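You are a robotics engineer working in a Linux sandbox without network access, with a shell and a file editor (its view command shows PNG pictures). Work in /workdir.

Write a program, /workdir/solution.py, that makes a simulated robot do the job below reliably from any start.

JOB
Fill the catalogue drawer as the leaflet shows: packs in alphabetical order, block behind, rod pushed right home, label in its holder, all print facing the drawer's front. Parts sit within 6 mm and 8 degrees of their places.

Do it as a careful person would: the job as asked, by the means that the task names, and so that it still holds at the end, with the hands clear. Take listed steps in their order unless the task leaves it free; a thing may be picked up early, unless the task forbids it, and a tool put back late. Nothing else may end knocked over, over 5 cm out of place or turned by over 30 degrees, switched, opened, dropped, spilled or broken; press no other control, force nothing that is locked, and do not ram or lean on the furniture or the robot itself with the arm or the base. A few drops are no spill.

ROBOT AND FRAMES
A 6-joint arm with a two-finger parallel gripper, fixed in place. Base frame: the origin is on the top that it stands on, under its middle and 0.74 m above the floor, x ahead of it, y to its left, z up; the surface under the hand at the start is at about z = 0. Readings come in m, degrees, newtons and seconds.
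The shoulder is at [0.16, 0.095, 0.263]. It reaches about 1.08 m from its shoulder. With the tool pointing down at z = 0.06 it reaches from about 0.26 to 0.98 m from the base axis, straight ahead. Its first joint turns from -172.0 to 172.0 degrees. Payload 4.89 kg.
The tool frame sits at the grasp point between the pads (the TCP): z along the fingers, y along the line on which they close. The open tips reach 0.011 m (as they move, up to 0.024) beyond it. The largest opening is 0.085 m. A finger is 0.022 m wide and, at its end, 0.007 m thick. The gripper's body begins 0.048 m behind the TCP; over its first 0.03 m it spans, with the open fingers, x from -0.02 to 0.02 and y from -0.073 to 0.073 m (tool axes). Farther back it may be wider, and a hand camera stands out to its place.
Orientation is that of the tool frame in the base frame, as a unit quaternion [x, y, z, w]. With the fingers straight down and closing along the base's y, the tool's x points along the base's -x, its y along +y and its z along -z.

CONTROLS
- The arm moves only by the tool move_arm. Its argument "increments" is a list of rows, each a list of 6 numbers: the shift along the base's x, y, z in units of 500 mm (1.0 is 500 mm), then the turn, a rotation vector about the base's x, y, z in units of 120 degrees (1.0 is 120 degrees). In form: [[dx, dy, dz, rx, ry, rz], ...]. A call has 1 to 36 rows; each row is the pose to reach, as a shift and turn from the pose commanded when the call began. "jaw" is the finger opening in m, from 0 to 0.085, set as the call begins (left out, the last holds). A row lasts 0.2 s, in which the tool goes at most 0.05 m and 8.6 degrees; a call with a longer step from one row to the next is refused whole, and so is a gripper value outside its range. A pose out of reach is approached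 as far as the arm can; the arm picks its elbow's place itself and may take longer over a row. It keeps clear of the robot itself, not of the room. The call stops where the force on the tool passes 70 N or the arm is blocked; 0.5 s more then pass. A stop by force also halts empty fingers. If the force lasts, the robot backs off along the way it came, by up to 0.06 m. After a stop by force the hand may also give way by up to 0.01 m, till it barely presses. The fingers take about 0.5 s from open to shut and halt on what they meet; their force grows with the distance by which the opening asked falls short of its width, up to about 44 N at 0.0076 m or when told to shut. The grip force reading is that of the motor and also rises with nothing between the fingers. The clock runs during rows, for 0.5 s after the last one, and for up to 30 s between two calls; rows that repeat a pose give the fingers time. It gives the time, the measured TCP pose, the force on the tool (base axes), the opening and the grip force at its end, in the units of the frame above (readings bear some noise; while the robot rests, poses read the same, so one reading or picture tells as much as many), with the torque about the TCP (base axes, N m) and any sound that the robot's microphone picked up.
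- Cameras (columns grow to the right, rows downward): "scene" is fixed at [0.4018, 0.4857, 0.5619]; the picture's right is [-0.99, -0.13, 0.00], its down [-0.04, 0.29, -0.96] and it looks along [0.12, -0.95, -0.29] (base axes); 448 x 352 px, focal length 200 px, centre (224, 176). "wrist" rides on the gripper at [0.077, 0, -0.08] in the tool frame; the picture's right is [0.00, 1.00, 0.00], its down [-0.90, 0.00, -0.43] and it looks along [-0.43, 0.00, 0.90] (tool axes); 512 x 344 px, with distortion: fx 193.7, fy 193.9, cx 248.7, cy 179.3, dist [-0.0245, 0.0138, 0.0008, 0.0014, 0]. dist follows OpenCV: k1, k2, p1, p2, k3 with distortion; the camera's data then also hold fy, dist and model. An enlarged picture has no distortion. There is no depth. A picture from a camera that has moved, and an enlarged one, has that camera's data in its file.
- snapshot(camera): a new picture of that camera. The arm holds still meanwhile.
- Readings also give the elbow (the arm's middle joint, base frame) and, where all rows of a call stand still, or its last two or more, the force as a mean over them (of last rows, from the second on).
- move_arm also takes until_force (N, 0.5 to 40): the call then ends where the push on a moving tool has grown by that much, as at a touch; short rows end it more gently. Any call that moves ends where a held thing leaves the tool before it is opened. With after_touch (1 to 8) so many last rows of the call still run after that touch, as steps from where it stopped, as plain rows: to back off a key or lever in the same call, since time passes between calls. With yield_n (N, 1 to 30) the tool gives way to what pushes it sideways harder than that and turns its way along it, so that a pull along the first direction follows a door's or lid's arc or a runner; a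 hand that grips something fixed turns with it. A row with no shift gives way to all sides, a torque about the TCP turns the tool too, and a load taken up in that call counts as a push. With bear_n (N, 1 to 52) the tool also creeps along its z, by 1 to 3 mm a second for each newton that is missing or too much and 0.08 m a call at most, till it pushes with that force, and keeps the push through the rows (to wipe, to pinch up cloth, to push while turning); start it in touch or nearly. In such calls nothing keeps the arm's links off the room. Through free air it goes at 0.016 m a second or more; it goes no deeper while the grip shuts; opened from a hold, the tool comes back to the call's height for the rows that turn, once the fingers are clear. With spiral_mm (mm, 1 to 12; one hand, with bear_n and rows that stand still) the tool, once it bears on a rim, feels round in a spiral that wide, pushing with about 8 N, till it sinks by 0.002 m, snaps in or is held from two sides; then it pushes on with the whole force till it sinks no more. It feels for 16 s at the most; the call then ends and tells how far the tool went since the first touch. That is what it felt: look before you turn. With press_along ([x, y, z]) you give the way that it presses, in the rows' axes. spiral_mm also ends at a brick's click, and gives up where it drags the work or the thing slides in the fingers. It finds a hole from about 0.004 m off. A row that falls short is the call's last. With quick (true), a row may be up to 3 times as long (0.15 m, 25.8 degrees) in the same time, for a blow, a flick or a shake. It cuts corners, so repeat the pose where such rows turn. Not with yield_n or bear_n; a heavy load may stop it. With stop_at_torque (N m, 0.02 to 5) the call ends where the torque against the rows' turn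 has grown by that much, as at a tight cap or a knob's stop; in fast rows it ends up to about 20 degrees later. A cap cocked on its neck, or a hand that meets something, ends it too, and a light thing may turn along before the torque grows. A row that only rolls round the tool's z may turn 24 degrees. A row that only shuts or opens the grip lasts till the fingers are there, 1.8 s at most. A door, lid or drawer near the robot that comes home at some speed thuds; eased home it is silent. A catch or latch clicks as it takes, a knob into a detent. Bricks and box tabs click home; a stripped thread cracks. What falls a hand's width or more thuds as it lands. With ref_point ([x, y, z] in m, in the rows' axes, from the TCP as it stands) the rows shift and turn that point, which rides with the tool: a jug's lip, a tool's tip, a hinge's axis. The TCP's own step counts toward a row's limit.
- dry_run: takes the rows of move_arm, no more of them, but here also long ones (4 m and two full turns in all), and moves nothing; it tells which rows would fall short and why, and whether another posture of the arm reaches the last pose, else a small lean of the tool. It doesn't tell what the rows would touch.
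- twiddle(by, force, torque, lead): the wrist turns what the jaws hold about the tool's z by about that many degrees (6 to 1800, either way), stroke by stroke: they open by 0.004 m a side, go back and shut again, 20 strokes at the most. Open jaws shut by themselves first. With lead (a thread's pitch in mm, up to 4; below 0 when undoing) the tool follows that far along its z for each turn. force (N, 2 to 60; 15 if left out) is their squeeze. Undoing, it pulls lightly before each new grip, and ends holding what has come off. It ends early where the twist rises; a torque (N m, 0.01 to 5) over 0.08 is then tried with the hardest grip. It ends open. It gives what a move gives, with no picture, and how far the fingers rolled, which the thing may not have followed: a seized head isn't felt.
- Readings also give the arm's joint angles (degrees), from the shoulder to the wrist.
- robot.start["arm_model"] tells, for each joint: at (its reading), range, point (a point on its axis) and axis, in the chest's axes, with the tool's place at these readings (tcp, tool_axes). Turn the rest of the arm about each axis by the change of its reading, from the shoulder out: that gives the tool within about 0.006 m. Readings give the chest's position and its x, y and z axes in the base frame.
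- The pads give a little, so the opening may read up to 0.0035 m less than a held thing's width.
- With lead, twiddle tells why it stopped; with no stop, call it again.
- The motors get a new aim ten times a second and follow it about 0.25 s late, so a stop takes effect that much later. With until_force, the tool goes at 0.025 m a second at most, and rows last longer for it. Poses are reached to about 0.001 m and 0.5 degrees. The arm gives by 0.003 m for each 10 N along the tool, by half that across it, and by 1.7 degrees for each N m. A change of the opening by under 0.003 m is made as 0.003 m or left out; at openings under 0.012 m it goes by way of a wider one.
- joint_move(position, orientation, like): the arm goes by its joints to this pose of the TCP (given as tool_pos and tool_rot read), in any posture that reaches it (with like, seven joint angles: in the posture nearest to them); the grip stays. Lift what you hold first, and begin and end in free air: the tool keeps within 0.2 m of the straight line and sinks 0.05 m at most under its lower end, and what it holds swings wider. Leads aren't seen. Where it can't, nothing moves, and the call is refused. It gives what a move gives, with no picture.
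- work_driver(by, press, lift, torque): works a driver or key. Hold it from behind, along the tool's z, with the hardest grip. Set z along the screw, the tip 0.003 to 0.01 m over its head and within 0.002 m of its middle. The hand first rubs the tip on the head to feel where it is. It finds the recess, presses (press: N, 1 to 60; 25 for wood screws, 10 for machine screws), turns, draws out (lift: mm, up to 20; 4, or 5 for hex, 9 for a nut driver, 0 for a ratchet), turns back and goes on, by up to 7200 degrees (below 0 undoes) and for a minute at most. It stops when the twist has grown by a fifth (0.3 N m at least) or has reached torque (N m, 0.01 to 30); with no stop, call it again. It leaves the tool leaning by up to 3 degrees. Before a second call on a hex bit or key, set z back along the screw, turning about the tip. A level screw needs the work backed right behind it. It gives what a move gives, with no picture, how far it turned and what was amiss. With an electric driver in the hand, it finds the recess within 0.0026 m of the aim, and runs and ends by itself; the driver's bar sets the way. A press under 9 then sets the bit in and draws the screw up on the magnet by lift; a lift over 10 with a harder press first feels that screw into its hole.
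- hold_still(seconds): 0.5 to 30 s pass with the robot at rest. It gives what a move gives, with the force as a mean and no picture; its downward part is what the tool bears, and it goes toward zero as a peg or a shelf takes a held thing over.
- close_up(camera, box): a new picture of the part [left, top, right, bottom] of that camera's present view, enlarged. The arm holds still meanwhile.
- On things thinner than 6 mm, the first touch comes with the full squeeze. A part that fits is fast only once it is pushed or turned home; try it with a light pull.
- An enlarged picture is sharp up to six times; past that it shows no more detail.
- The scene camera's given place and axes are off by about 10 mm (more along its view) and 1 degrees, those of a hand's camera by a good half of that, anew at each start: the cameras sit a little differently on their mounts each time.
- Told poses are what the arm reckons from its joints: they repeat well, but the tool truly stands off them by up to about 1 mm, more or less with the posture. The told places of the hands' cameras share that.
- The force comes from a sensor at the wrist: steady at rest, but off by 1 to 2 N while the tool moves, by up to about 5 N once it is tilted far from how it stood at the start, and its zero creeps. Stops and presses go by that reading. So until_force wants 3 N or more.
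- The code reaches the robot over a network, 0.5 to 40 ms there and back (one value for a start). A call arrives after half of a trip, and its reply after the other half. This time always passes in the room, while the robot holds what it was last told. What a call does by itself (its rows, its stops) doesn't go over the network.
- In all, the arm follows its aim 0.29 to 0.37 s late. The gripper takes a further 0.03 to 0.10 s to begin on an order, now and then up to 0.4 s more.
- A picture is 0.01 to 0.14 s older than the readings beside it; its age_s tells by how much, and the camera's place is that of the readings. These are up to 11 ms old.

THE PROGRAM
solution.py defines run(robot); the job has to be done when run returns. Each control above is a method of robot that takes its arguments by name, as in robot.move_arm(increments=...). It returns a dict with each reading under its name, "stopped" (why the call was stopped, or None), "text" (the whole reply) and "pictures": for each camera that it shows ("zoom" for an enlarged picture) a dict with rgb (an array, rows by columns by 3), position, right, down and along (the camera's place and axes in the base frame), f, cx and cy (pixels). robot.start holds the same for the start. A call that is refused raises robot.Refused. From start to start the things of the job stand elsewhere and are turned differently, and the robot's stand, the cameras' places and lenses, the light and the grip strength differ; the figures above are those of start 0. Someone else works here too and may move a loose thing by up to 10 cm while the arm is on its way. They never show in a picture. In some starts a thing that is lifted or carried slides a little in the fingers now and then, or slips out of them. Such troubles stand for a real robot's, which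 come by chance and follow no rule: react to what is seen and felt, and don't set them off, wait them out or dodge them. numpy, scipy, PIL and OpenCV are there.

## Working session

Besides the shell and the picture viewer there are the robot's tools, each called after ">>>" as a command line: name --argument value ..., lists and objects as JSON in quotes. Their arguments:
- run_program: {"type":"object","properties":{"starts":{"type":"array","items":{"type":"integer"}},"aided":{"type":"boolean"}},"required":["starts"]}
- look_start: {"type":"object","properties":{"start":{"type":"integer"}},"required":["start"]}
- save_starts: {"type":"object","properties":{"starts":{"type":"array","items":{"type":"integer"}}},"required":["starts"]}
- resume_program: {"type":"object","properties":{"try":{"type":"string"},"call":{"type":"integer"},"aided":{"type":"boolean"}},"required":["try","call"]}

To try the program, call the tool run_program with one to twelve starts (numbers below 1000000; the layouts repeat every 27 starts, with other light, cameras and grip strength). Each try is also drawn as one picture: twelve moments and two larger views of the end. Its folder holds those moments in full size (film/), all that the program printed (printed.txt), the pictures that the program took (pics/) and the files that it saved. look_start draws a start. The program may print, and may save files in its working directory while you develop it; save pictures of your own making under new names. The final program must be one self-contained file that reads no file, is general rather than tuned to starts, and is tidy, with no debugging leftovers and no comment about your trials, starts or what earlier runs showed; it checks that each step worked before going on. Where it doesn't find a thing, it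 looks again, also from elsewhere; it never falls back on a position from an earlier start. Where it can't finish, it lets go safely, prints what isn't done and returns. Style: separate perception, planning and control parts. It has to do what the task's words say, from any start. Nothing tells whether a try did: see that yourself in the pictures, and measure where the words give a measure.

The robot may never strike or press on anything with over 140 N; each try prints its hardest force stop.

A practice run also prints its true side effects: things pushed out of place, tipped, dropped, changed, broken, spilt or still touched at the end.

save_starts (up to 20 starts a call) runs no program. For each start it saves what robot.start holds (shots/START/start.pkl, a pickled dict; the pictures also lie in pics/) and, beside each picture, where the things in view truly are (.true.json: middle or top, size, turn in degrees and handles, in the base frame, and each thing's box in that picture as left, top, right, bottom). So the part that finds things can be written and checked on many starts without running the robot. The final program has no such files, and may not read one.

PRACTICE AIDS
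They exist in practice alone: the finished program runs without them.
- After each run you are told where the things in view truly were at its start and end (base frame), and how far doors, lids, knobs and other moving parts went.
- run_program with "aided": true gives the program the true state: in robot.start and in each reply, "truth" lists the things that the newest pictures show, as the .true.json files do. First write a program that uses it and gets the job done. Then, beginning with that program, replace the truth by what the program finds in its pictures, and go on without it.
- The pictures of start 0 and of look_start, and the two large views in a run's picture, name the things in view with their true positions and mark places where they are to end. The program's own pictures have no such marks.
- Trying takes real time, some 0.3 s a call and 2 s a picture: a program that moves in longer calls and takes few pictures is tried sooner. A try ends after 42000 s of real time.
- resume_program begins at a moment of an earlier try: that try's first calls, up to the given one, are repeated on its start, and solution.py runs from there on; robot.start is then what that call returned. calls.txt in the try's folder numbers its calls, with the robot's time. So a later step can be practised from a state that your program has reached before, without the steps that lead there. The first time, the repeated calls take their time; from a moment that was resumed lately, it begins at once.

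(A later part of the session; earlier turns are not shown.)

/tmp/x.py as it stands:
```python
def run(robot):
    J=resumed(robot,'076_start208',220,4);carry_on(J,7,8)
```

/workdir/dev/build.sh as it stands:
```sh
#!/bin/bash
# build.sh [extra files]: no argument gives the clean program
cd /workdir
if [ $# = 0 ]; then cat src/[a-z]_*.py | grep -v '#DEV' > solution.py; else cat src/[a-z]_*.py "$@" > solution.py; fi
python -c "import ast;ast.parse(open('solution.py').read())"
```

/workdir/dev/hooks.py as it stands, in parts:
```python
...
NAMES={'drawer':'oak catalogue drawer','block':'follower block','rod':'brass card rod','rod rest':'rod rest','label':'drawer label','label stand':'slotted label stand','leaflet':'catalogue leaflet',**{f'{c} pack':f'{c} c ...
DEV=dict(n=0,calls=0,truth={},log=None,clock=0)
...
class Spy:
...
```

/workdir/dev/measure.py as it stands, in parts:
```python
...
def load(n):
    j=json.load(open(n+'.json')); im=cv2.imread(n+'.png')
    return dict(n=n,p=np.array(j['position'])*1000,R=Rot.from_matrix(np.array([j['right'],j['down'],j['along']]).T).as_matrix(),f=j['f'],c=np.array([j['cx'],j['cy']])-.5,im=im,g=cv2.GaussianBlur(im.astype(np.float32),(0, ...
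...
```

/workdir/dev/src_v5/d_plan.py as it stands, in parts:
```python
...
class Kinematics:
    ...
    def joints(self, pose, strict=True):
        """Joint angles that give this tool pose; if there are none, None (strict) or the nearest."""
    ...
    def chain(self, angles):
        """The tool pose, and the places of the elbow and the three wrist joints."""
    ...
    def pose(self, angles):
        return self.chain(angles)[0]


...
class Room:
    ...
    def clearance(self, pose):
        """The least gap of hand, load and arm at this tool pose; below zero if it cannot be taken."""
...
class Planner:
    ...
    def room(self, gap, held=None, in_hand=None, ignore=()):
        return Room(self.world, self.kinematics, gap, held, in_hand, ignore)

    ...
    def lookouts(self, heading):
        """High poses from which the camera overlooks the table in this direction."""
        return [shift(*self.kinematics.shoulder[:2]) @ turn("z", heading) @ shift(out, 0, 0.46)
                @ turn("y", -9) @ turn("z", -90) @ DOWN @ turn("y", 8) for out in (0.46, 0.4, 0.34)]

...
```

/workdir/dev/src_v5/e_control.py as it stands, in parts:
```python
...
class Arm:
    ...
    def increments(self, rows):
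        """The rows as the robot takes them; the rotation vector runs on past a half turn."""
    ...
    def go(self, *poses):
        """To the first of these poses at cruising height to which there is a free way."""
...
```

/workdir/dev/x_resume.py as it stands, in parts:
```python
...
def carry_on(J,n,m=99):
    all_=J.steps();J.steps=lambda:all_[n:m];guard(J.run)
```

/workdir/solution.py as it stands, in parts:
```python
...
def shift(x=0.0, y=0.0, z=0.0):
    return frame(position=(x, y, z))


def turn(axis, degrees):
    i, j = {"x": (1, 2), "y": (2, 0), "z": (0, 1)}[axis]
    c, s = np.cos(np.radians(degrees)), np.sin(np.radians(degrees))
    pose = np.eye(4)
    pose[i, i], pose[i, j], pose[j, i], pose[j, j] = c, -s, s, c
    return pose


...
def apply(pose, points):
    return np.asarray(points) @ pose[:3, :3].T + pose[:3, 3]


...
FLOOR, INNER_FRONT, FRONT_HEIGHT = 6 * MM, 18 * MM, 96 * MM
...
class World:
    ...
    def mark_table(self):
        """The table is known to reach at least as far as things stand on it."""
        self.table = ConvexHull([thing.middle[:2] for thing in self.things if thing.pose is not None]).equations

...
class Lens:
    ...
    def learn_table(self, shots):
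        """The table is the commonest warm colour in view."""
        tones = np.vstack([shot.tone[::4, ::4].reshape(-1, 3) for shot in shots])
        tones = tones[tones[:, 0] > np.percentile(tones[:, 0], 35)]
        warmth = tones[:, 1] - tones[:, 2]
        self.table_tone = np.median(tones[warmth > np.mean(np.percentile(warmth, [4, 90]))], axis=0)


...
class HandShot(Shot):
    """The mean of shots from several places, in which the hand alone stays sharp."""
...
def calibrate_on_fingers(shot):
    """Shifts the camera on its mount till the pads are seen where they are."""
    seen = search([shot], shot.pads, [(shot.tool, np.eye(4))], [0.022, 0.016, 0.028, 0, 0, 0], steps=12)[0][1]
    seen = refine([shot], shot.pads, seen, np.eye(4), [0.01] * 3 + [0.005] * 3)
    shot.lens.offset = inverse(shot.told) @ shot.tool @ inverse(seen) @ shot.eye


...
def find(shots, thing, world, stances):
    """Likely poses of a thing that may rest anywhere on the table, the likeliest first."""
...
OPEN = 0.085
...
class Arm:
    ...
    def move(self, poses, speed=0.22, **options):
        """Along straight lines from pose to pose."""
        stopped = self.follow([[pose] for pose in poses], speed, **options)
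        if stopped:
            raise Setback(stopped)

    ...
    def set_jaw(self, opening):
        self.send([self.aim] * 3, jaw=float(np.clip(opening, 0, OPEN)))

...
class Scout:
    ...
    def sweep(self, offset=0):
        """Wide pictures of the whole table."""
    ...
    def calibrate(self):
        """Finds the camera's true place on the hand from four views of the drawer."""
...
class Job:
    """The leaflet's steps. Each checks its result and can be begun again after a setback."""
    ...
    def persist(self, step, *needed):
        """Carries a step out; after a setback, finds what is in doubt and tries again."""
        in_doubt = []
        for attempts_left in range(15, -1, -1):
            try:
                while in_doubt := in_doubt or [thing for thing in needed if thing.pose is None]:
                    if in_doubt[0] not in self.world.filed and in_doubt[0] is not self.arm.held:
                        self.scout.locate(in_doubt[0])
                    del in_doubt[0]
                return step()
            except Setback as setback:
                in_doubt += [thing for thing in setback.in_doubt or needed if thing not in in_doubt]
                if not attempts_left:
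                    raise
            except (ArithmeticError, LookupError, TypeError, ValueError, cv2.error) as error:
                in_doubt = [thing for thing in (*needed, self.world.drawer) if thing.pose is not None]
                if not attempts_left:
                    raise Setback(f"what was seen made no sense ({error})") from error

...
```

View /workdir/runs/080_start301/film.png

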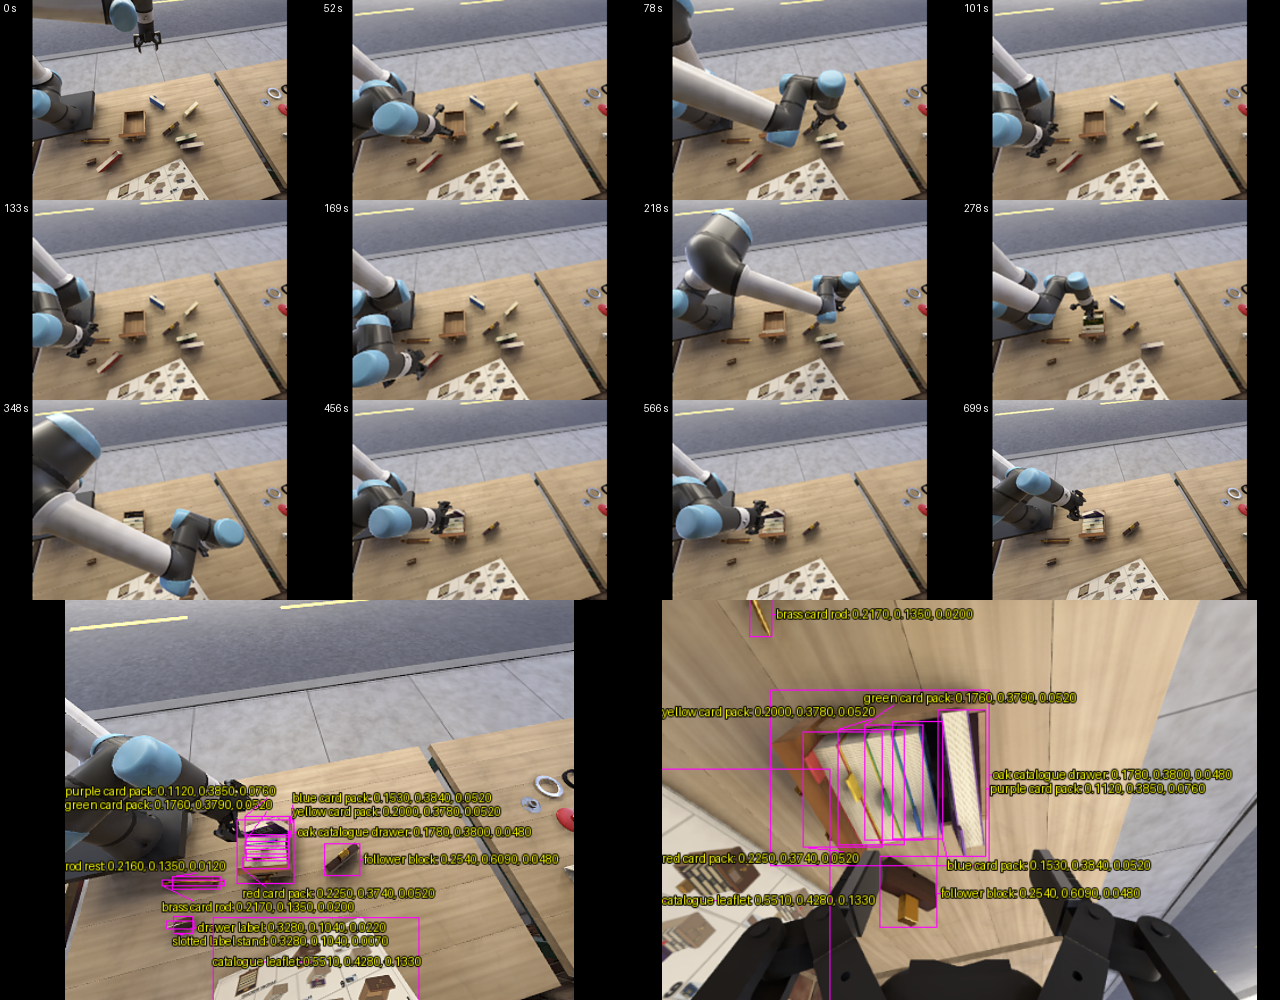

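```bash
cd /workdir && sed -n 200,290p runs/080_start301/calls.txt | awk '{printf "%s:%s:%s  ", $1,$2,$4} END{print ""}'; ls runs/080_start301/pics | grep png | tail -75 | head -24 | tr '\n' ' '; cat dev/rb.sh dev/x_resume.py dev/x_main.py dev/mont.py
```

```text
200:344.7:move_arm  201:345.6:move_arm  202:347.6:move_arm  203:349.5:move_arm  204:349.7:dry_run  205:354.2:move_arm  206:354.2:close_up  207:354.6:dry_run  208:358.2:move_arm  209:358.3:snapshot  210:365.7:dry_run  211:367.2:move_arm  212:367.2:close_up  213:368.4:dry_run  214:370.5:move_arm  215:370.5:close_up  216:370.7:dry_run  217:375.2:move_arm  218:375.2:close_up  219:375.4:dry_run  220:378.5:move_arm  221:378.6:close_up  222:380.3:dry_run  223:382.0:move_arm  224:382.0:close_up  225:383.8:move_arm  226:388.4:move_arm  227:389.9:move_arm  228:391.2:move_arm  229:394.1:move_arm  230:394.1:dry_run  231:397.8:move_arm  232:401.5:move_arm  233:403.8:move_arm  234:403.9:dry_run  235:407.0:move_arm  236:407.1:snapshot  237:413.7:dry_run  238:415.2:move_arm  239:415.2:close_up  240:416.2:dry_run  241:418.5:move_arm  242:418.6:close_up  243:418.8:dry_run  244:422.4:move_arm  245:422.5:close_up  246:422.7:dry_run  247:425.6:move_arm  248:425.6:close_up  249:455.6:dry_run  250:455.7:dry_run  251:455.8:dry_run  252:455.9:dry_run  253:456.0:dry_run  254:456.1:dry_run  255:456.1:dry_run  256:456.4:dry_run  257:456.4:dry_run  258:456.5:dry_run  259:456.6:dry_run  260:456.6:dry_run  261:458.3:move_arm  262:458.5:dry_run  263:462.6:move_arm  264:462.6:close_up  265:463.2:dry_run  266:465.5:move_arm  267:465.5:close_up  268:465.7:dry_run  269:469.4:move_arm  270:469.4:close_up  271:469.6:dry_run  272:472.5:move_arm  273:472.6:close_up  274:474.4:dry_run  275:474.5:dry_run  276:474.6:dry_run  277:474.6:dry_run  278:474.8:dry_run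  279:474.8:dry_run  280:474.9:dry_run  281:475.1:dry_run  282:475.2:dry_run  283:475.3:dry_run  284:475.3:dry_run  285:475.4:dry_run  286:477.1:move_arm  287:477.3:dry_run  288:481.4:move_arm  289:481.4:close_up  290:481.9:dry_run  
177_zoom.png 187_zoom.png 188_zoom.png 198_zoom.png 199_zoom.png 203_zoom.png 212_zoom.png 213_zoom.png 223_zoom.png 224_zoom.png 227_zoom.png 238_zoom.png 241_wrist.png 245_zoom.png 248_zoom.png 251_zoom.png 254_zoom.png 257_zoom.png 270_wrist.png 274_zoom.png 277_zoom.png 280_zoom.png 283_zoom.png 300_zoom.png #!/bin/bash
/workdir/dev/build.sh dev/hooks.py dev/x_main.py dev/x_resume.py "$@" /tmp/x.py
def resumed(robot,run,pk,filed):
    import glob
    robot=Spy(robot);k=int(run.split('start')[1])
    d=pickle.load(open(f'/workdir/runs/{run}/s{pk:03d}.pkl','rb'))
    first=next(x for x in (pickle.load(open(f,'rb')) for f in sorted(glob.glob(f'/workdir/runs/*_start{k}/s00[2-9].pkl'))) if x['pic'].get('dist') is not None)
    robot.start={**pickle.load(open(f'/workdir/shots/{k%27}/start.pkl','rb')),**robot.start,'pictures':{'wrist':first['pic']}}
    J=Job(robot);J.scout.lens.mounts=[inverse(first['tool'])@Lens.told_pose(first['pic'])];J.scout.lens.offset=d['offset'];J.scout.lens.table_tone=d['tone'];W=J.world
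    for t in W.things: t.pose=d['poses'][t.name]
    W.filed=[*W.packs,W.block,W.rod,W.label][:filed]
    e=next(x for x in (pickle.load(open(f,'rb')) for f in sorted(glob.glob(f'/workdir/runs/*_start{k}/s03*.pkl'))[::-1]))
    W.table=ConvexHull([apply(e['poses'][t.name],t.shape.middle)[:2] for t in W.things if e['poses'][t.name] is not None]).equations
    return J
def carry_on(J,n,m=99):
    all_=J.steps();J.steps=lambda:all_[n:m];guard(J.run)
_run=run
def guard(f):
    import traceback
    t0=time.time()
    try: f()
    except Exception as e: log(traceback.format_exc());print('CRASH',repr(e))
    log('END real',round(time.time()-t0),'cpu',round(time.process_time()),'MB',__import__('resource').getrusage(0).ru_maxrss//1024,rel(*[c+' pack' for c in PACK_COLOURS],'block','rod','label'))
def run(robot): guard(lambda:_run(Spy(robot)))
import sys,numpy as np
from PIL import Image
# mont.py out cols rot scale files...
out,cols,rot,sc=sys.argv[1],int(sys.argv[2]),int(sys.argv[3]),float(sys.argv[4]); F=sys.argv[5:]
from PIL import ImageDraw
I=[Image.open(f).convert('RGB').rotate(rot,expand=True) for f in F]
I=[i.resize((int(i.width*sc),int(i.height*sc)),Image.LANCZOS) for i in I]
w=max(i.width for i in I);h=max(i.height for i in I)
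M=Image.new('RGB',(w*cols,h*((len(I)+cols-1)//cols)))
for k,i in enumerate(I):
    ImageDraw.Draw(i).text((2,2),F[k].split('/')[-1][:-4],fill=(255,0,255))
    M.paste(i,(k%cols*w,k//cols*h))
M.save(out)
```

```bash
cd /workdir && cat dev/hooks.py | cut -c1-260; python dev/mont.py /tmp/m.png 4 0 0.6 runs/080_start301/pics/{227_zoom,238_zoom,245_zoom,257_zoom,274_zoom,277_zoom,280_zoom,283_zoom}.png
```

```text
# ---- development hooks
import pickle,time,sys
np.set_printoptions(precision=2,suppress=True,linewidth=200)
NAMES={'drawer':'oak catalogue drawer','block':'follower block','rod':'brass card rod','rod rest':'rod rest','label':'drawer label','label stand':'slotted label stand','leaflet':'catalogue leaflet',**{f'{c} pack':f'{c} card pack' for c in PACK_COLOURS}}
DEV=dict(n=0,calls=0,truth={},log=None,clock=0)
def tw(P): x=to_twist(P);return np.r_[x[:3]*1000,np.degrees(x[3:])]
def log(*a):
    if DEV['log'] is None: DEV['log']=open('log.txt','w')
    print(f"[{DEV['calls']} {DEV['clock']:.0f}]",*a,file=DEV['log'],flush=True)
def tr(name):
    t=DEV['truth'].get(NAMES[name]);return '' if t is None else f"T{np.array(t['centre'])*1000} y{t['yaw']} t{t['tilt']}"
def draw(shot,items,tag,solids=()):
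    im=cv2.resize(np.clip(shot.rgb,0,255).astype('u1'),None,fx=2,fy=2,interpolation=cv2.INTER_CUBIC)
    for shape,pose in items:
        a=Aspect(shot,shape,pose,solids)
        for u in (shot.project(apply(pose,a.points))+.5)*2-.5: cv2.circle(im,tuple(np.round(u*16).astype(int)),14,(0,255,0),-1,cv2.LINE_AA,4)
    cv2.imwrite(f"v{DEV['calls']:03d}_{tag.replace(' ','_')}.jpg",im[...,::-1])
class Spy:
    def __init__(s,r):
        s.r=r;s.start=r.start;s.Refused=r.Refused
        for t in r.start.get('truth') or []: DEV['truth'][t['name']]=t
    def __getattr__(s,n):
        def f(**k):
            r=getattr(s.r,n)(**k);DEV['calls']+=1;DEV['clock']=r.get('clock',DEV['clock']);DEV['reply']=r
            for t in r.get('truth') or []: DEV['truth'][t['name']]=t
            if r.get('stopped'): log('STOP',r['stopped'],r.get('force'),r.get('tool_pos'),r.get('finger_gap'))
            for l in r['text'].split('\n'):
                if any(w in l.lower() for w in('sound','heard','thud','click')): log('SOUND',l)
            return r
        return f
def wrap_(cls,name,after=None,before=None):
    old=getattr(cls,name)
    def f(s,*a,**k):
        b=before(s,*a,**k) if before else None
        r=old(s,*a,**k)
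        if after: after(s,r,b,*a,**k)
        return r
    setattr(cls,name,f)
def _shot(s,r,b,*a,**k):
    DEV['shot']=r;p=list(DEV['reply']['pictures'].values())[0]
    pickle.dump(dict(pic=p,tool=r.tool,gap=s.arm.gap,offset=s.lens.offset,tone=s.lens.table_tone,poses={t.name:t.pose for t in s.world.things},in_hand=s.arm.in_hand,held=s.arm.held and s.arm.held.name,truth=DEV['reply'].get('truth')),open(f"s{DEV['calls']:03d}
wrap_(Scout,'shoot',_shot)
def rel(*names):
    T=DEV['truth'];d=T.get(NAMES['drawer'])
    if not d: return ''
    D=shift(*d['centre'][:2])@turn('z',d['yaw'])@shift(y=-.0777)
    return ' '.join(f"R{np.round(apply(inverse(D),T[NAMES[n]]['centre'])*1000,1)} y{wrap(T[NAMES[n]]['yaw']-d['yaw'])} t{T[NAMES[n]]['tilt']}" for n in names if NAMES[n] in T)
def _acc(s,r,b,thing,shots,poses,*a):
    P=thing.pose if r else poses[0];sh,so=s.world.figure(thing)
    log(('accept' if r else 'REJECT')+'3'*(len(shots)>1),thing.name,np.sort([f[0] for f in DEV['fits']])[::-1][:3],apply(P,thing.shape.middle)*1000,round(bearing(P[:3,0]),1),*([P[2,:3]] if P[2,2]<.999 else []),tr(thing.name))
    for i,shot in enumerate(shots): draw(shot,[(sh,P)],thing.name+('' if r else '_no')+(str(i) if len(shots)>1 else ''),so)
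wrap_(Scout,'adopt',_acc)
def _hand(s,r,b,*a):
    sc,shots,H=DEV['hand'];th=s.arm.held
    log('hand',th.name,round(sc,2),tw(s.arm.grip.hold@H),'gap',s.arm.gap,apply(s.arm.pose@H,th.shape.middle)*1000,'nom',apply(s.arm.pose@inverse(s.arm.grip.hold),th.shape.middle)*1000,tr(th.name));[draw(x,[(th.shape,s.arm.pose@H)],'hand'+'2'*i) for i,x in enum
wrap_(Scout,'check_hand',_hand)
wrap_(Job,'persist',None,lambda s,step,*a:log('STEP',getattr(step,'__name__',None) or step.args,'cpu',round(time.process_time())))
wrap_(Hands,'slide_drawer',None,lambda s,spot:log('SLIDE',tw(inverse(s.world.drawer.pose@shift(y=.078))@spot@shift(y=.078)),'cpu',round(time.process_time())))
wrap_(Hands,'set_down',None,lambda s,spot:log('SETDOWN',s.arm.held.name,spot[:3,3],spot[2,:3]))
wrap_(Arm,'can_run',lambda s,r,b,route:r or log('SHORT dry',s.planner.kinematics.joints(s.aim,False),s.planner.kinematics.joints(route[-1],False),DEV['reply']['text'][:150].replace(chr(10),'|')))
_si=Setback.__init__
def _sb(s,*a): _si(s,*a);log('SETBACK',a[0])
Setback.__init__=_sb
```

View /tmp/m.png

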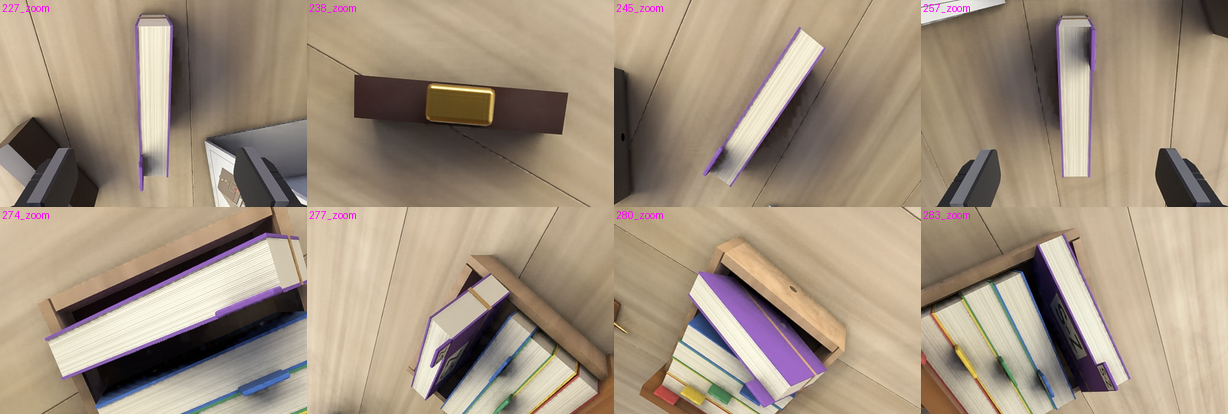

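```bash
cd /workdir && cat >> dev/x_resume.py <<'E'
def afresh(robot,k,filed):
    """resume without pickles: poses from the truth"""
    robot=Spy(robot)
    robot.start={**pickle.load(open(f'/workdir/shots/{k%27}/start.pkl','rb')),**robot.start,'pictures':robot.snapshot(camera='wrist')['pictures']}
    J=Job(robot);W=J.world;S=J.scout
    J.arm.move([shift(z=max(0.25-J.arm.aim[2,3],0.001))@J.arm.aim],0.08,jaw=None or J.arm.gap);J.arm.set_jaw(OPEN)
    S.sweep();S.lens.learn_table(S.wide);calibrate_on_fingers(HandShot(S.wide))
    T=DEV['truth']
    for t in W.things:
        e=T.get(NAMES.get(t.name))
        if e and t is not W.leaflet and e['tilt']<3:
            st=t.stances[0];t.pose=shift(*e['centre'][:2])@turn('z',e['yaw']+90*(t is W.rod))@shift(*-apply(st,t.shape.middle)[:2])@st
    W.leaflet.pose=find(S.wide,W.leaflet,W,W.leaflet.stances)[0]
    W.filed=[*W.packs,W.block,W.rod,W.label][:filed]
    for t in W.filed[:6]: t.pose=shift(z=FLOOR)@t.pose
    S.calibrate();W.mark_table()
    return J
E
cat > /tmp/x.py <<'E'
def run(robot):
    J=afresh(robot,301,4);J.world.packs[4].lost_at=np.array([.112,.385,0]);carry_on(J,7,8)
E
dev/rb.sh; sed -i 's/range(15, -1, -1)/range(1, -1, -1)/' solution.py
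```

```text
(no output)
```

>>> resume_program --try "080_start301" --call 236 --aided true

```text
start 301: the program crashed; ended at 407 s after 2 calls; force stops 0; side effects: none; picture: runs/081_start301/film.png
truly, at the start (base frame, m): oak catalogue drawer middle [0.178, 0.38, 0.048], turned 82.0 degrees; red card pack middle [0.35, 0.226, 0.046], turned -60.0 degrees; yellow card pack middle [0.156, 0.778, 0.046], turned 119.0 degrees; green card pack middle [0.327, 0.681, 0.046], turned -89.0 degrees; blue card pack middle [0.048, 0.563, 0.046], turned -139.0 degrees; purple card pack middle [0.376, 0.702, 0.046], turned -95.0 degrees; follower block middle [0.254, 0.609, 0.048], turned -65.0 degrees; brass card rod middle [0.217, 0.135, 0.02], turned -12.0 degrees; drawer label middle [0.328, 0.104, 0.022], turned -87.0 degrees
truly, at the end (base frame, m): oak catalogue drawer middle [0.178, 0.38, 0.048], turned 82.0 degrees; red card pack middle [0.225, 0.374, 0.052], turned 82.0 degrees; yellow card pack middle [0.2, 0.378, 0.052], turned 83.0 degrees; green card pack middle [0.176, 0.379, 0.052], turned 83.0 degrees; blue card pack middle [0.153, 0.384, 0.052], turned 83.0 degrees; purple card pack middle [0.112, 0.385, 0.076], turned 82.0 degrees; follower block middle [0.254, 0.609, 0.048], turned -65.0 degrees; brass card rod middle [0.217, 0.135, 0.02], turned -12.0 degrees; drawer label middle [0.328, 0.104, 0.022], turned -87.0 degrees; rod rest middle [0.216, 0.135, 0.012], turned -102.0 degrees; slotted label stand middle [0.328, 0.104, 0.007], turned -87.0 degrees; catalogue leaflet middle [0.551, 0.428, 0.133], turned -82.0 degrees
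Traceback (most recent call last):
  File "solution.py", line 1570, in send
    reply = self.robot.move_arm(increments=self.increments(rows), **options)
  File "solution.py", line 2440, in f
    r=getattr(s.r,n)(**k);DEV['calls']+=1;DEV['clock']=r.get('clock',DEV['clock']);DEV['reply']=r
Refused: 0.0853 is not a number from 0 to 0.085

The above exception was the direct cause of the following exception:

Traceback (most recent call last):
  File "solution.py", line 2520, in run
    J=afresh(robot,301,4);J.world.packs[4].lost_at=np.array([.112,.385,0]);carry_on(J,7,8)
  File "solution.py", line 2507, in afresh
    J.arm.move([shift(z=max(0.25-J.arm.aim[2,3],0.001))@J.arm.aim],0.08,jaw=None or J.arm.gap);J.arm.set_jaw(OPEN)
    ~~~~~~~~~~^^^^^^^^^^^^^^^^^^^^^^^^^^^^^^^^^^^^^^^^^^^^^^^^^^^^^^^^^^^^^^^^^^^^^^^^^^^^^^^^
  File "solution.py", line 1611, in move
    stopped = self.follow([[pose] for pose in poses], speed, **options)
  File "solution.py", line 1600, in follow
    stopped = self.send(rows, **options)
  File "solution.py", line 1572, in send
    raise Setback(f"a move was refused ({refusal})") from refusal
<run_path>.Setback: a move was refused (0.0853 is not a number from 0 to 0.085)
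```

```bash
cd /workdir && sed -i 's/,jaw=None or J.arm.gap//' dev/x_resume.py; dev/rb.sh; sed -i 's/range(15, -1, -1)/range(1, -1, -1)/' solution.py
```

```text
(no output)
```

>>> resume_program --try "080_start301" --call 236 --aided true

```text
start 301: the program ran to its end; ended at 528 s after 93 calls; force stops 0; side effects: none; picture: runs/082_start301/film.png
truly, at the start (base frame, m): oak catalogue drawer middle [0.178, 0.38, 0.048], turned 82.0 degrees; red card pack middle [0.35, 0.226, 0.046], turned -60.0 degrees; yellow card pack middle [0.156, 0.778, 0.046], turned 119.0 degrees; green card pack middle [0.327, 0.681, 0.046], turned -89.0 degrees; blue card pack middle [0.048, 0.563, 0.046], turned -139.0 degrees; purple card pack middle [0.376, 0.702, 0.046], turned -95.0 degrees; follower block middle [0.254, 0.609, 0.048], turned -65.0 degrees; brass card rod middle [0.217, 0.135, 0.02], turned -12.0 degrees; drawer label middle [0.328, 0.104, 0.022], turned -87.0 degrees
truly, at the end (base frame, m): oak catalogue drawer middle [0.178, 0.38, 0.048], turned 82.0 degrees; red card pack middle [0.225, 0.374, 0.052], turned 82.0 degrees; yellow card pack middle [0.2, 0.378, 0.052], turned 83.0 degrees; green card pack middle [0.176, 0.379, 0.052], turned 83.0 degrees; blue card pack middle [0.153, 0.384, 0.052], turned 83.0 degrees; purple card pack middle [0.112, 0.385, 0.076], turned 82.0 degrees; follower block middle [0.254, 0.609, 0.048], turned -65.0 degrees; brass card rod middle [0.217, 0.135, 0.02], turned -12.0 degrees; drawer label middle [0.328, 0.104, 0.022], turned -87.0 degrees; rod rest middle [0.216, 0.135, 0.012], turned -102.0 degrees; slotted label stand middle [0.328, 0.104, 0.007], turned -87.0 degrees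; catalogue leaflet middle [0.551, 0.428, 0.133], turned -82.0 degrees
Gave up because the arm fell short. Not done: filing the purple pack.
```

```bash
cd /workdir && cut -c1-420 runs/082_start301/log.txt | uniq -f2 | tail -30
```

```text
[58 477] SHORT dry [ 36.94  -9.1  134.61 121.07  65.46 -25.76] [ 58.43 -18.97 151.48 149.    86.65 -22.39] would fall short: row 20, 21, 22 (row 20: the arm would meet the robot's body; short by 0.015 m and 1.0 degrees; no clear posture reaches the last pos
[59 477] SHORT dry [ 36.94  -9.1  134.61 121.07  65.46 -25.76] [ 58.43 -18.97 151.48 149.    86.65 -22.39] would fall short: row 17, 18, 19, 20, 21 (row 17: the arm would meet the robot's body; short by 0.008 m and 1.0 degrees; no clear posture reaches the 
[60 477] SHORT dry [ 36.94  -9.1  134.61 121.07  65.46 -25.76] [ 58.43 -18.97 151.48 149.    86.65 -22.39] would fall short: row 19, 20, 21, 22 (row 19: the arm would meet the robot's body; short by 0.006 m and 2.0 degrees; no clear posture reaches the last
[61 477] SHORT dry [ 36.94  -9.1  134.61 121.07  65.46 -25.76] [ 58.43 -18.97 151.48 149.    86.65 -22.39] would fall short: row 13, 14, 15, 16, 17, 18, 19, 20, 21, 22 (row 13: the arm would meet the robot's body; short by 0.012 m and 1.0 degrees; no clear 
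[62 477] SHORT dry [ 36.94  -9.1  134.61 121.07  65.46 -25.76] [ 58.43 -18.97 151.48 149.    86.65 -22.39] would fall short: row 16, 17, 18, 19, 20, 21, 22, 23 (row 16: the arm would meet the robot's body; short by 0.009 m and 0.0 degrees; no clear posture 
[63 477] SHORT dry [ 36.94  -9.1  134.61 121.07  65.46 -25.76] [ 58.43 -18.97 151.48 149.    86.65 -22.39] would fall short: row 19, 20, 21, 22, 23, 24 (row 19: the arm would meet the robot's body; short by 0.02 m and 2.0 degrees; no clear posture reaches t
[64 477] SHORT dry [ 36.94  -9.1  134.61 121.07  65.46 -25.76] [ 58.43 -18.97 151.48 149.    86.65 -22.39] would fall short: row 19, 20 (row 19: the arm would meet the robot's body; short by 0.027 m and 3.0 degrees; no clear posture reaches the last pose fr
[65 477] SHORT dry [ 36.94  -9.1  134.61 121.07  65.46 -25.76] [ 58.43 -18.97 151.48 149.    86.65 -22.39] would fall short: row 16, 17, 18, 19, 20, 21, 22 (row 16: the arm would meet the robot's body; short by 0.011 m and 2.0 degrees; no clear posture reac
[66 477] SHORT dry [ 36.94  -9.1  134.61 121.07  65.46 -25.76] [ 58.43 -18.97 151.48 149.    86.65 -22.39] would fall short: row 13, 14, 15, 16, 17 (row 13: the arm would meet the robot's body; short by 0.006 m and 2.0 degrees; no clear posture reaches the 
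[67 477] SHORT dry [ 36.94  -9.1  134.61 121.07  65.46 -25.76] [ 58.43 -18.97 151.48 149.    86.65 -22.39] would fall short: row 17, 18, 19 (row 17: the arm would meet the robot's body; short by 0.015 m and 4.0 degrees; no clear posture reaches the last pos
[68 510] SHORT 0.0234 8.0 [ 58.43 -18.97 151.48 149.    86.65 -22.39] [52.6, -16.7, 0.0, 147.3, 142.1, 81.0, -23.4] clock: 510.0|tool_pos: [0.1179, 0.3594, 0.2001]|tool_rot: [-0.617, 0.777, 0.1, 0.076]|force: [0.7, -0.8, -0.2]|moment: [0.14, 0.07, 0.02]|finger_gap: 0.0853|grasp_force: 0.0|joint angles: [52.6, -16.7, 0.0, 147.3, 142.1, 81.0, -23.4]|elbow: [-0.02, -0.0931, 0.6699]|out of reach, approached as far as
[68 510] SETBACK the arm fell short
[71 514] accept purple pack [0.56 0.52 0.47] [111.64 384.99  75.24] -97.5 [-0.45  0.06  0.89] T[112. 385.  76.] y82.0 t27
[80 524] accept3 purple pack [0.73 0.56 0.49] [111.83 385.36  74.86] 82.4 [ 0.44 -0.05  0.89] T[112. 385.  76.] y82.0 t27
[81 524] SHORT dry [ 35.08 -12.59 134.76 116.81  65.68 -27.82] [ 58.34 -18.74 151.36 148.9   86.53 -22.44] would fall short: row 13, 14, 15, 16, 17 (row 13: the arm would meet the robot's body; short by 0.007 m and 3.0 degrees; no clear posture reaches the 
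[82 524] SHORT dry [ 35.08 -12.59 134.76 116.81  65.68 -27.82] [ 58.34 -18.74 151.36 148.9   86.53 -22.44] would fall short: row 23, 24 (row 23: the arm would meet the robot's body; short by 0.004 m and 0.0 degrees; no clear posture reaches the last pose fr
[83 524] SHORT dry [ 35.08 -12.59 134.76 116.81  65.68 -27.82] [ 58.34 -18.74 151.36 148.9   86.53 -22.44] would fall short: row 20, 21, 22 (row 20: the arm would meet the robot's body; short by 0.008 m and 1.0 degrees; no clear posture reaches the last pos
[84 524] SHORT dry [ 35.08 -12.59 134.76 116.81  65.68 -27.82] [ 58.34 -18.74 151.36 148.9   86.53 -22.44] would fall short: row 19, 20, 21, 22 (row 19: the arm would meet the robot's body; short by 0.023 m and 2.0 degrees; no clear posture reaches the last
[85 524] SHORT dry [ 35.08 -12.59 134.76 116.81  65.68 -27.82] [ 58.34 -18.74 151.36 148.9   86.53 -22.44] would fall short: row 19, 20, 21, 22 (row 19: the arm would meet the robot's body; short by 0.003 m and 1.0 degrees; no clear posture reaches the last
[86 524] SHORT dry [ 35.08 -12.59 134.76 116.81  65.68 -27.82] [ 58.34 -18.74 151.36 148.9   86.53 -22.44] would fall short: row 14, 15, 16, 17, 18, 19, 20, 21, 22 (row 14: the arm would meet the robot's body; short by 0.008 m and 1.0 degrees; no clear post
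[87 524] SHORT dry [ 35.08 -12.59 134.76 116.81  65.68 -27.82] [ 58.34 -18.74 151.36 148.9   86.53 -22.44] would fall short: row 18, 19, 20, 21, 22, 23, 24 (row 18: the arm would meet the robot's body; short by 0.018 m and 0.0 degrees; no clear posture reac
[88 524] SHORT dry [ 35.08 -12.59 134.76 116.81  65.68 -27.82] [ 58.34 -18.74 151.36 148.9   86.53 -22.44] would fall short: row 18, 19, 20, 21, 22, 23, 24, 25 (row 18: the arm would meet the robot's body; short by 0.006 m and 0.0 degrees; no clear posture 
[89 524] SHORT dry [ 35.08 -12.59 134.76 116.81  65.68 -27.82] [ 58.34 -18.74 151.36 148.9   86.53 -22.44] would fall short: row 17, 18, 19, 20, 21, 22 (row 17: the arm would meet the robot's body; short by 0.013 m and 3.0 degrees; no clear posture reaches 
[90 524] SHORT dry [ 35.08 -12.59 134.76 116.81  65.68 -27.82] [ 58.34 -18.74 151.36 148.9   86.53 -22.44] would fall short: row 17, 18, 19 (row 17: the arm would meet the robot's body; short by 0.005 m and 2.0 degrees; no clear posture reaches the last pos
[91 524] SHORT dry [ 35.08 -12.59 134.76 116.81  65.68 -27.82] [ 58.34 -18.74 151.36 148.9   86.53 -22.44] would fall short: row 19, 20, 21, 22, 23, 24, 25, 26, 27, 28 (row 19: the arm would meet the robot's body; short by 0.005 m and 1.0 degrees; no clear 
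[92 524] SHORT dry [ 35.08 -12.59 134.76 116.81  65.68 -27.82] [ 58.34 -18.74 151.36 148.9   86.53 -22.44] would fall short: row 24, 25, 26, 27, 28, 29 (row 24: the arm would meet the robot's body; short by 0.018 m and 2.0 degrees; no clear posture reaches 
[93 528] SHORT 0.0301 10.7 [ 58.34 -18.74 151.36 148.9   86.53 -22.44] [50.1, -16.9, 0.0, 145.9, 137.9, 79.2, -24.4] clock: 528.3|tool_pos: [0.1257, 0.3586, 0.2041]|tool_rot: [-0.607, 0.785, 0.109, 0.056]|force: [0.8, -0.3, 0.2]|moment: [0.05, 0.09, 0.03]|finger_gap: 0.0853|grasp_force: 0.1|joint angles: [50.1, -16.9, 0.0, 145.9, 137.9, 79.2, -24.4]|elbow: [-0.0249, -0.0909, 0.67]|out of reach, approached as far a
[93 528] SETBACK the arm fell short
[93 528] STEP withdraw cpu 69
[93 528] END real 97 cpu 69 MB 458 R[ 0.6 30.3 52. ] y0.0 t0 R[ 1.1 55.6 52. ] y1.0 t0 R[-1.3 79.5 52. ] y1.0 t0 R[  0.5 103.   52. ] y1.0 t0 R[ -4.2 143.8  76. ] y0.0 t27 R[237.3  34.3  48. ] y-147.0 t0 R[-237.2    5.    20. ] y-94.0 t0 R[-252.4 -109.3   22. ] y-169.0 t0
```

```bash
cd /workdir && cat > /tmp/x.py <<'E'
def run(robot):
    robot=Spy(robot);J=Job(robot);K=J.planner.kinematics;A=J.arm
    A.go(*J.planner.lookouts(20))
    q0=K.joints(A.aim)
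    def ok(q):
        mid=np.array(q,float);mid[1]+=25;mid[3]+=25
        route=[K.pose(x) for x in np.vstack([np.linspace(q0,mid,12)[1:],np.linspace(mid,q,12)[1:]])]
        t=robot.dry_run(increments=A.increments(route))['text']
        return 'would fall short' not in t,t
    for elbow in (125,100):
      for swing in (10,20,30,40,50,60,70,80,90):
        lo,hi=-40,-5
        if ok([swing,lo,elbow,lo+elbow,90,0])[0]: print(elbow,swing,'free');continue
        for _ in range(6):
            m=(lo+hi)/2
            o,t=ok([swing,m,elbow,m+elbow,90,0])
            if o: hi=m
            else: lo=m;why=t
        q=[swing,hi,elbow,hi+elbow,90,0];e=K.chain(q)[1][0]
        print(elbow,swing,round(hi,1),e*1000,round(np.hypot(e[0]+.09,e[1]+.17)*1000),round(A.room().clearance(K.pose(q))*1000),'body' in why)
E
dev/rb.sh
```

```text
(no output)
```

>>> run_program --starts '[301,4]' --aided true

```text
start 301: the program ran to its end; ended at 9 s after 104 calls; force stops 0; side effects: none; picture: runs/083_start301/film.png
truly, at the start (base frame, m): oak catalogue drawer middle [0.178, 0.38, 0.048], turned 82.0 degrees; red card pack middle [0.35, 0.226, 0.046], turned -60.0 degrees; yellow card pack middle [0.156, 0.778, 0.046], turned 119.0 degrees; green card pack middle [0.327, 0.681, 0.046], turned -89.0 degrees; blue card pack middle [0.048, 0.563, 0.046], turned -139.0 degrees; purple card pack middle [0.376, 0.702, 0.046], turned -95.0 degrees; follower block middle [0.254, 0.609, 0.048], turned -65.0 degrees; brass card rod middle [0.217, 0.135, 0.02], turned -12.0 degrees; drawer label middle [0.328, 0.104, 0.022], turned -87.0 degrees
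truly, at the end (base frame, m): oak catalogue drawer middle [0.178, 0.38, 0.048], turned 82.0 degrees; red card pack middle [0.35, 0.226, 0.046], turned -60.0 degrees; yellow card pack middle [0.156, 0.778, 0.046], turned 119.0 degrees; green card pack middle [0.327, 0.681, 0.046], turned -89.0 degrees; blue card pack middle [0.048, 0.563, 0.046], turned -139.0 degrees; purple card pack middle [0.376, 0.702, 0.046], turned -95.0 degrees; follower block middle [0.254, 0.609, 0.048], turned -65.0 degrees; brass card rod middle [0.217, 0.135, 0.02], turned -12.0 degrees; drawer label middle [0.328, 0.104, 0.022], turned -87.0 degrees
125 10 free
125 20 free
125 30 -30.7 [-127.83 -108.5   628.53] 72 -13 True
125 40 -19.2 [-47.07 -89.93 664.42] 91 6 True
125 50 -16.5 [-17.42 -92.38 670.63] 106 21 True
125 60 -15.9 [   1.75 -101.07  671.77] 115 30 True
125 70 -15.9 [  20.19 -109.66  671.77] 126 24 True
125 80 -12.7 [ 43.93 -91.7  677.77] 155 19 True
125 90 -9.9 [ 60.1  -73.23 681.74] 179 14 True
100 10 free
100 20 free
100 30 -30.2 [-124.8  -106.75  630.58] 72 -13 True
100 40 -18.7 [-44.13 -87.46 665.73] 94 10 True
100 50 -16.5 [-17.42 -92.38 670.63] 106 21 True
100 60 -15.9 [   1.75 -101.07  671.77] 115 30 True
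100 70 -15.9 [  20.19 -109.66  671.77] 126 24 True
100 80 -12.7 [ 43.93 -91.7  677.77] 155 19 True
100 90 -9.9 [ 60.1  -73.23 681.74] 179 14 True

start 4: the program ran to its end; ended at 4 s after 104 calls; force stops 0; side effects: none; picture: runs/083_start4/film.png
truly, at the start (base frame, m): oak catalogue drawer middle [0.178, 0.38, 0.048], turned 82.0 degrees; red card pack middle [0.35, 0.226, 0.046], turned -60.0 degrees; yellow card pack middle [0.156, 0.778, 0.046], turned 119.0 degrees; green card pack middle [0.327, 0.681, 0.046], turned -89.0 degrees; blue card pack middle [0.048, 0.563, 0.046], turned -139.0 degrees; purple card pack middle [0.376, 0.702, 0.046], turned -95.0 degrees; follower block middle [0.254, 0.609, 0.048], turned -65.0 degrees; brass card rod middle [0.217, 0.135, 0.02], turned -12.0 degrees; drawer label middle [0.328, 0.104, 0.022], turned -87.0 degrees
truly, at the end (base frame, m): oak catalogue drawer middle [0.178, 0.38, 0.048], turned 82.0 degrees; red card pack middle [0.35, 0.226, 0.046], turned -60.0 degrees; yellow card pack middle [0.156, 0.778, 0.046], turned 119.0 degrees; green card pack middle [0.327, 0.681, 0.046], turned -89.0 degrees; blue card pack middle [0.048, 0.563, 0.046], turned -139.0 degrees; purple card pack middle [0.376, 0.702, 0.046], turned -95.0 degrees; follower block middle [0.254, 0.609, 0.048], turned -65.0 degrees; brass card rod middle [0.217, 0.135, 0.02], turned -12.0 degrees; drawer label middle [0.328, 0.104, 0.022], turned -87.0 degrees
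125 10 free
125 20 free
125 30 -31.2 [-130.88 -110.26  626.31] 72 -13 True
125 40 -19.2 [-47.09 -89.94 664.29] 91 6 True
125 50 -16.5 [-17.43 -92.4  670.51] 106 21 True
125 60 -15.9 [   1.74 -101.08  671.64] 115 30 True
125 70 -15.9 [  20.18 -109.68  671.64] 126 24 True
125 80 -12.7 [ 43.93 -91.72 677.65] 155 19 True
125 90 -9.9 [ 60.1  -73.24 681.62] 179 14 True
100 10 free
100 20 free
100 30 -30.7 [-127.86 -108.52  628.4 ] 72 -13 True
100 40 -18.7 [-44.15 -87.48 665.61] 94 10 True
100 50 -16.5 [-17.43 -92.4  670.51] 106 21 True
100 60 -15.9 [   1.74 -101.08  671.64] 115 30 True
100 70 -15.9 [  20.18 -109.68  671.64] 126 24 True
100 80 -12.7 [ 43.93 -91.72 677.65] 155 19 True
100 90 -9.4 [ 60.1  -69.24 682.3 ] 181 18 True
```

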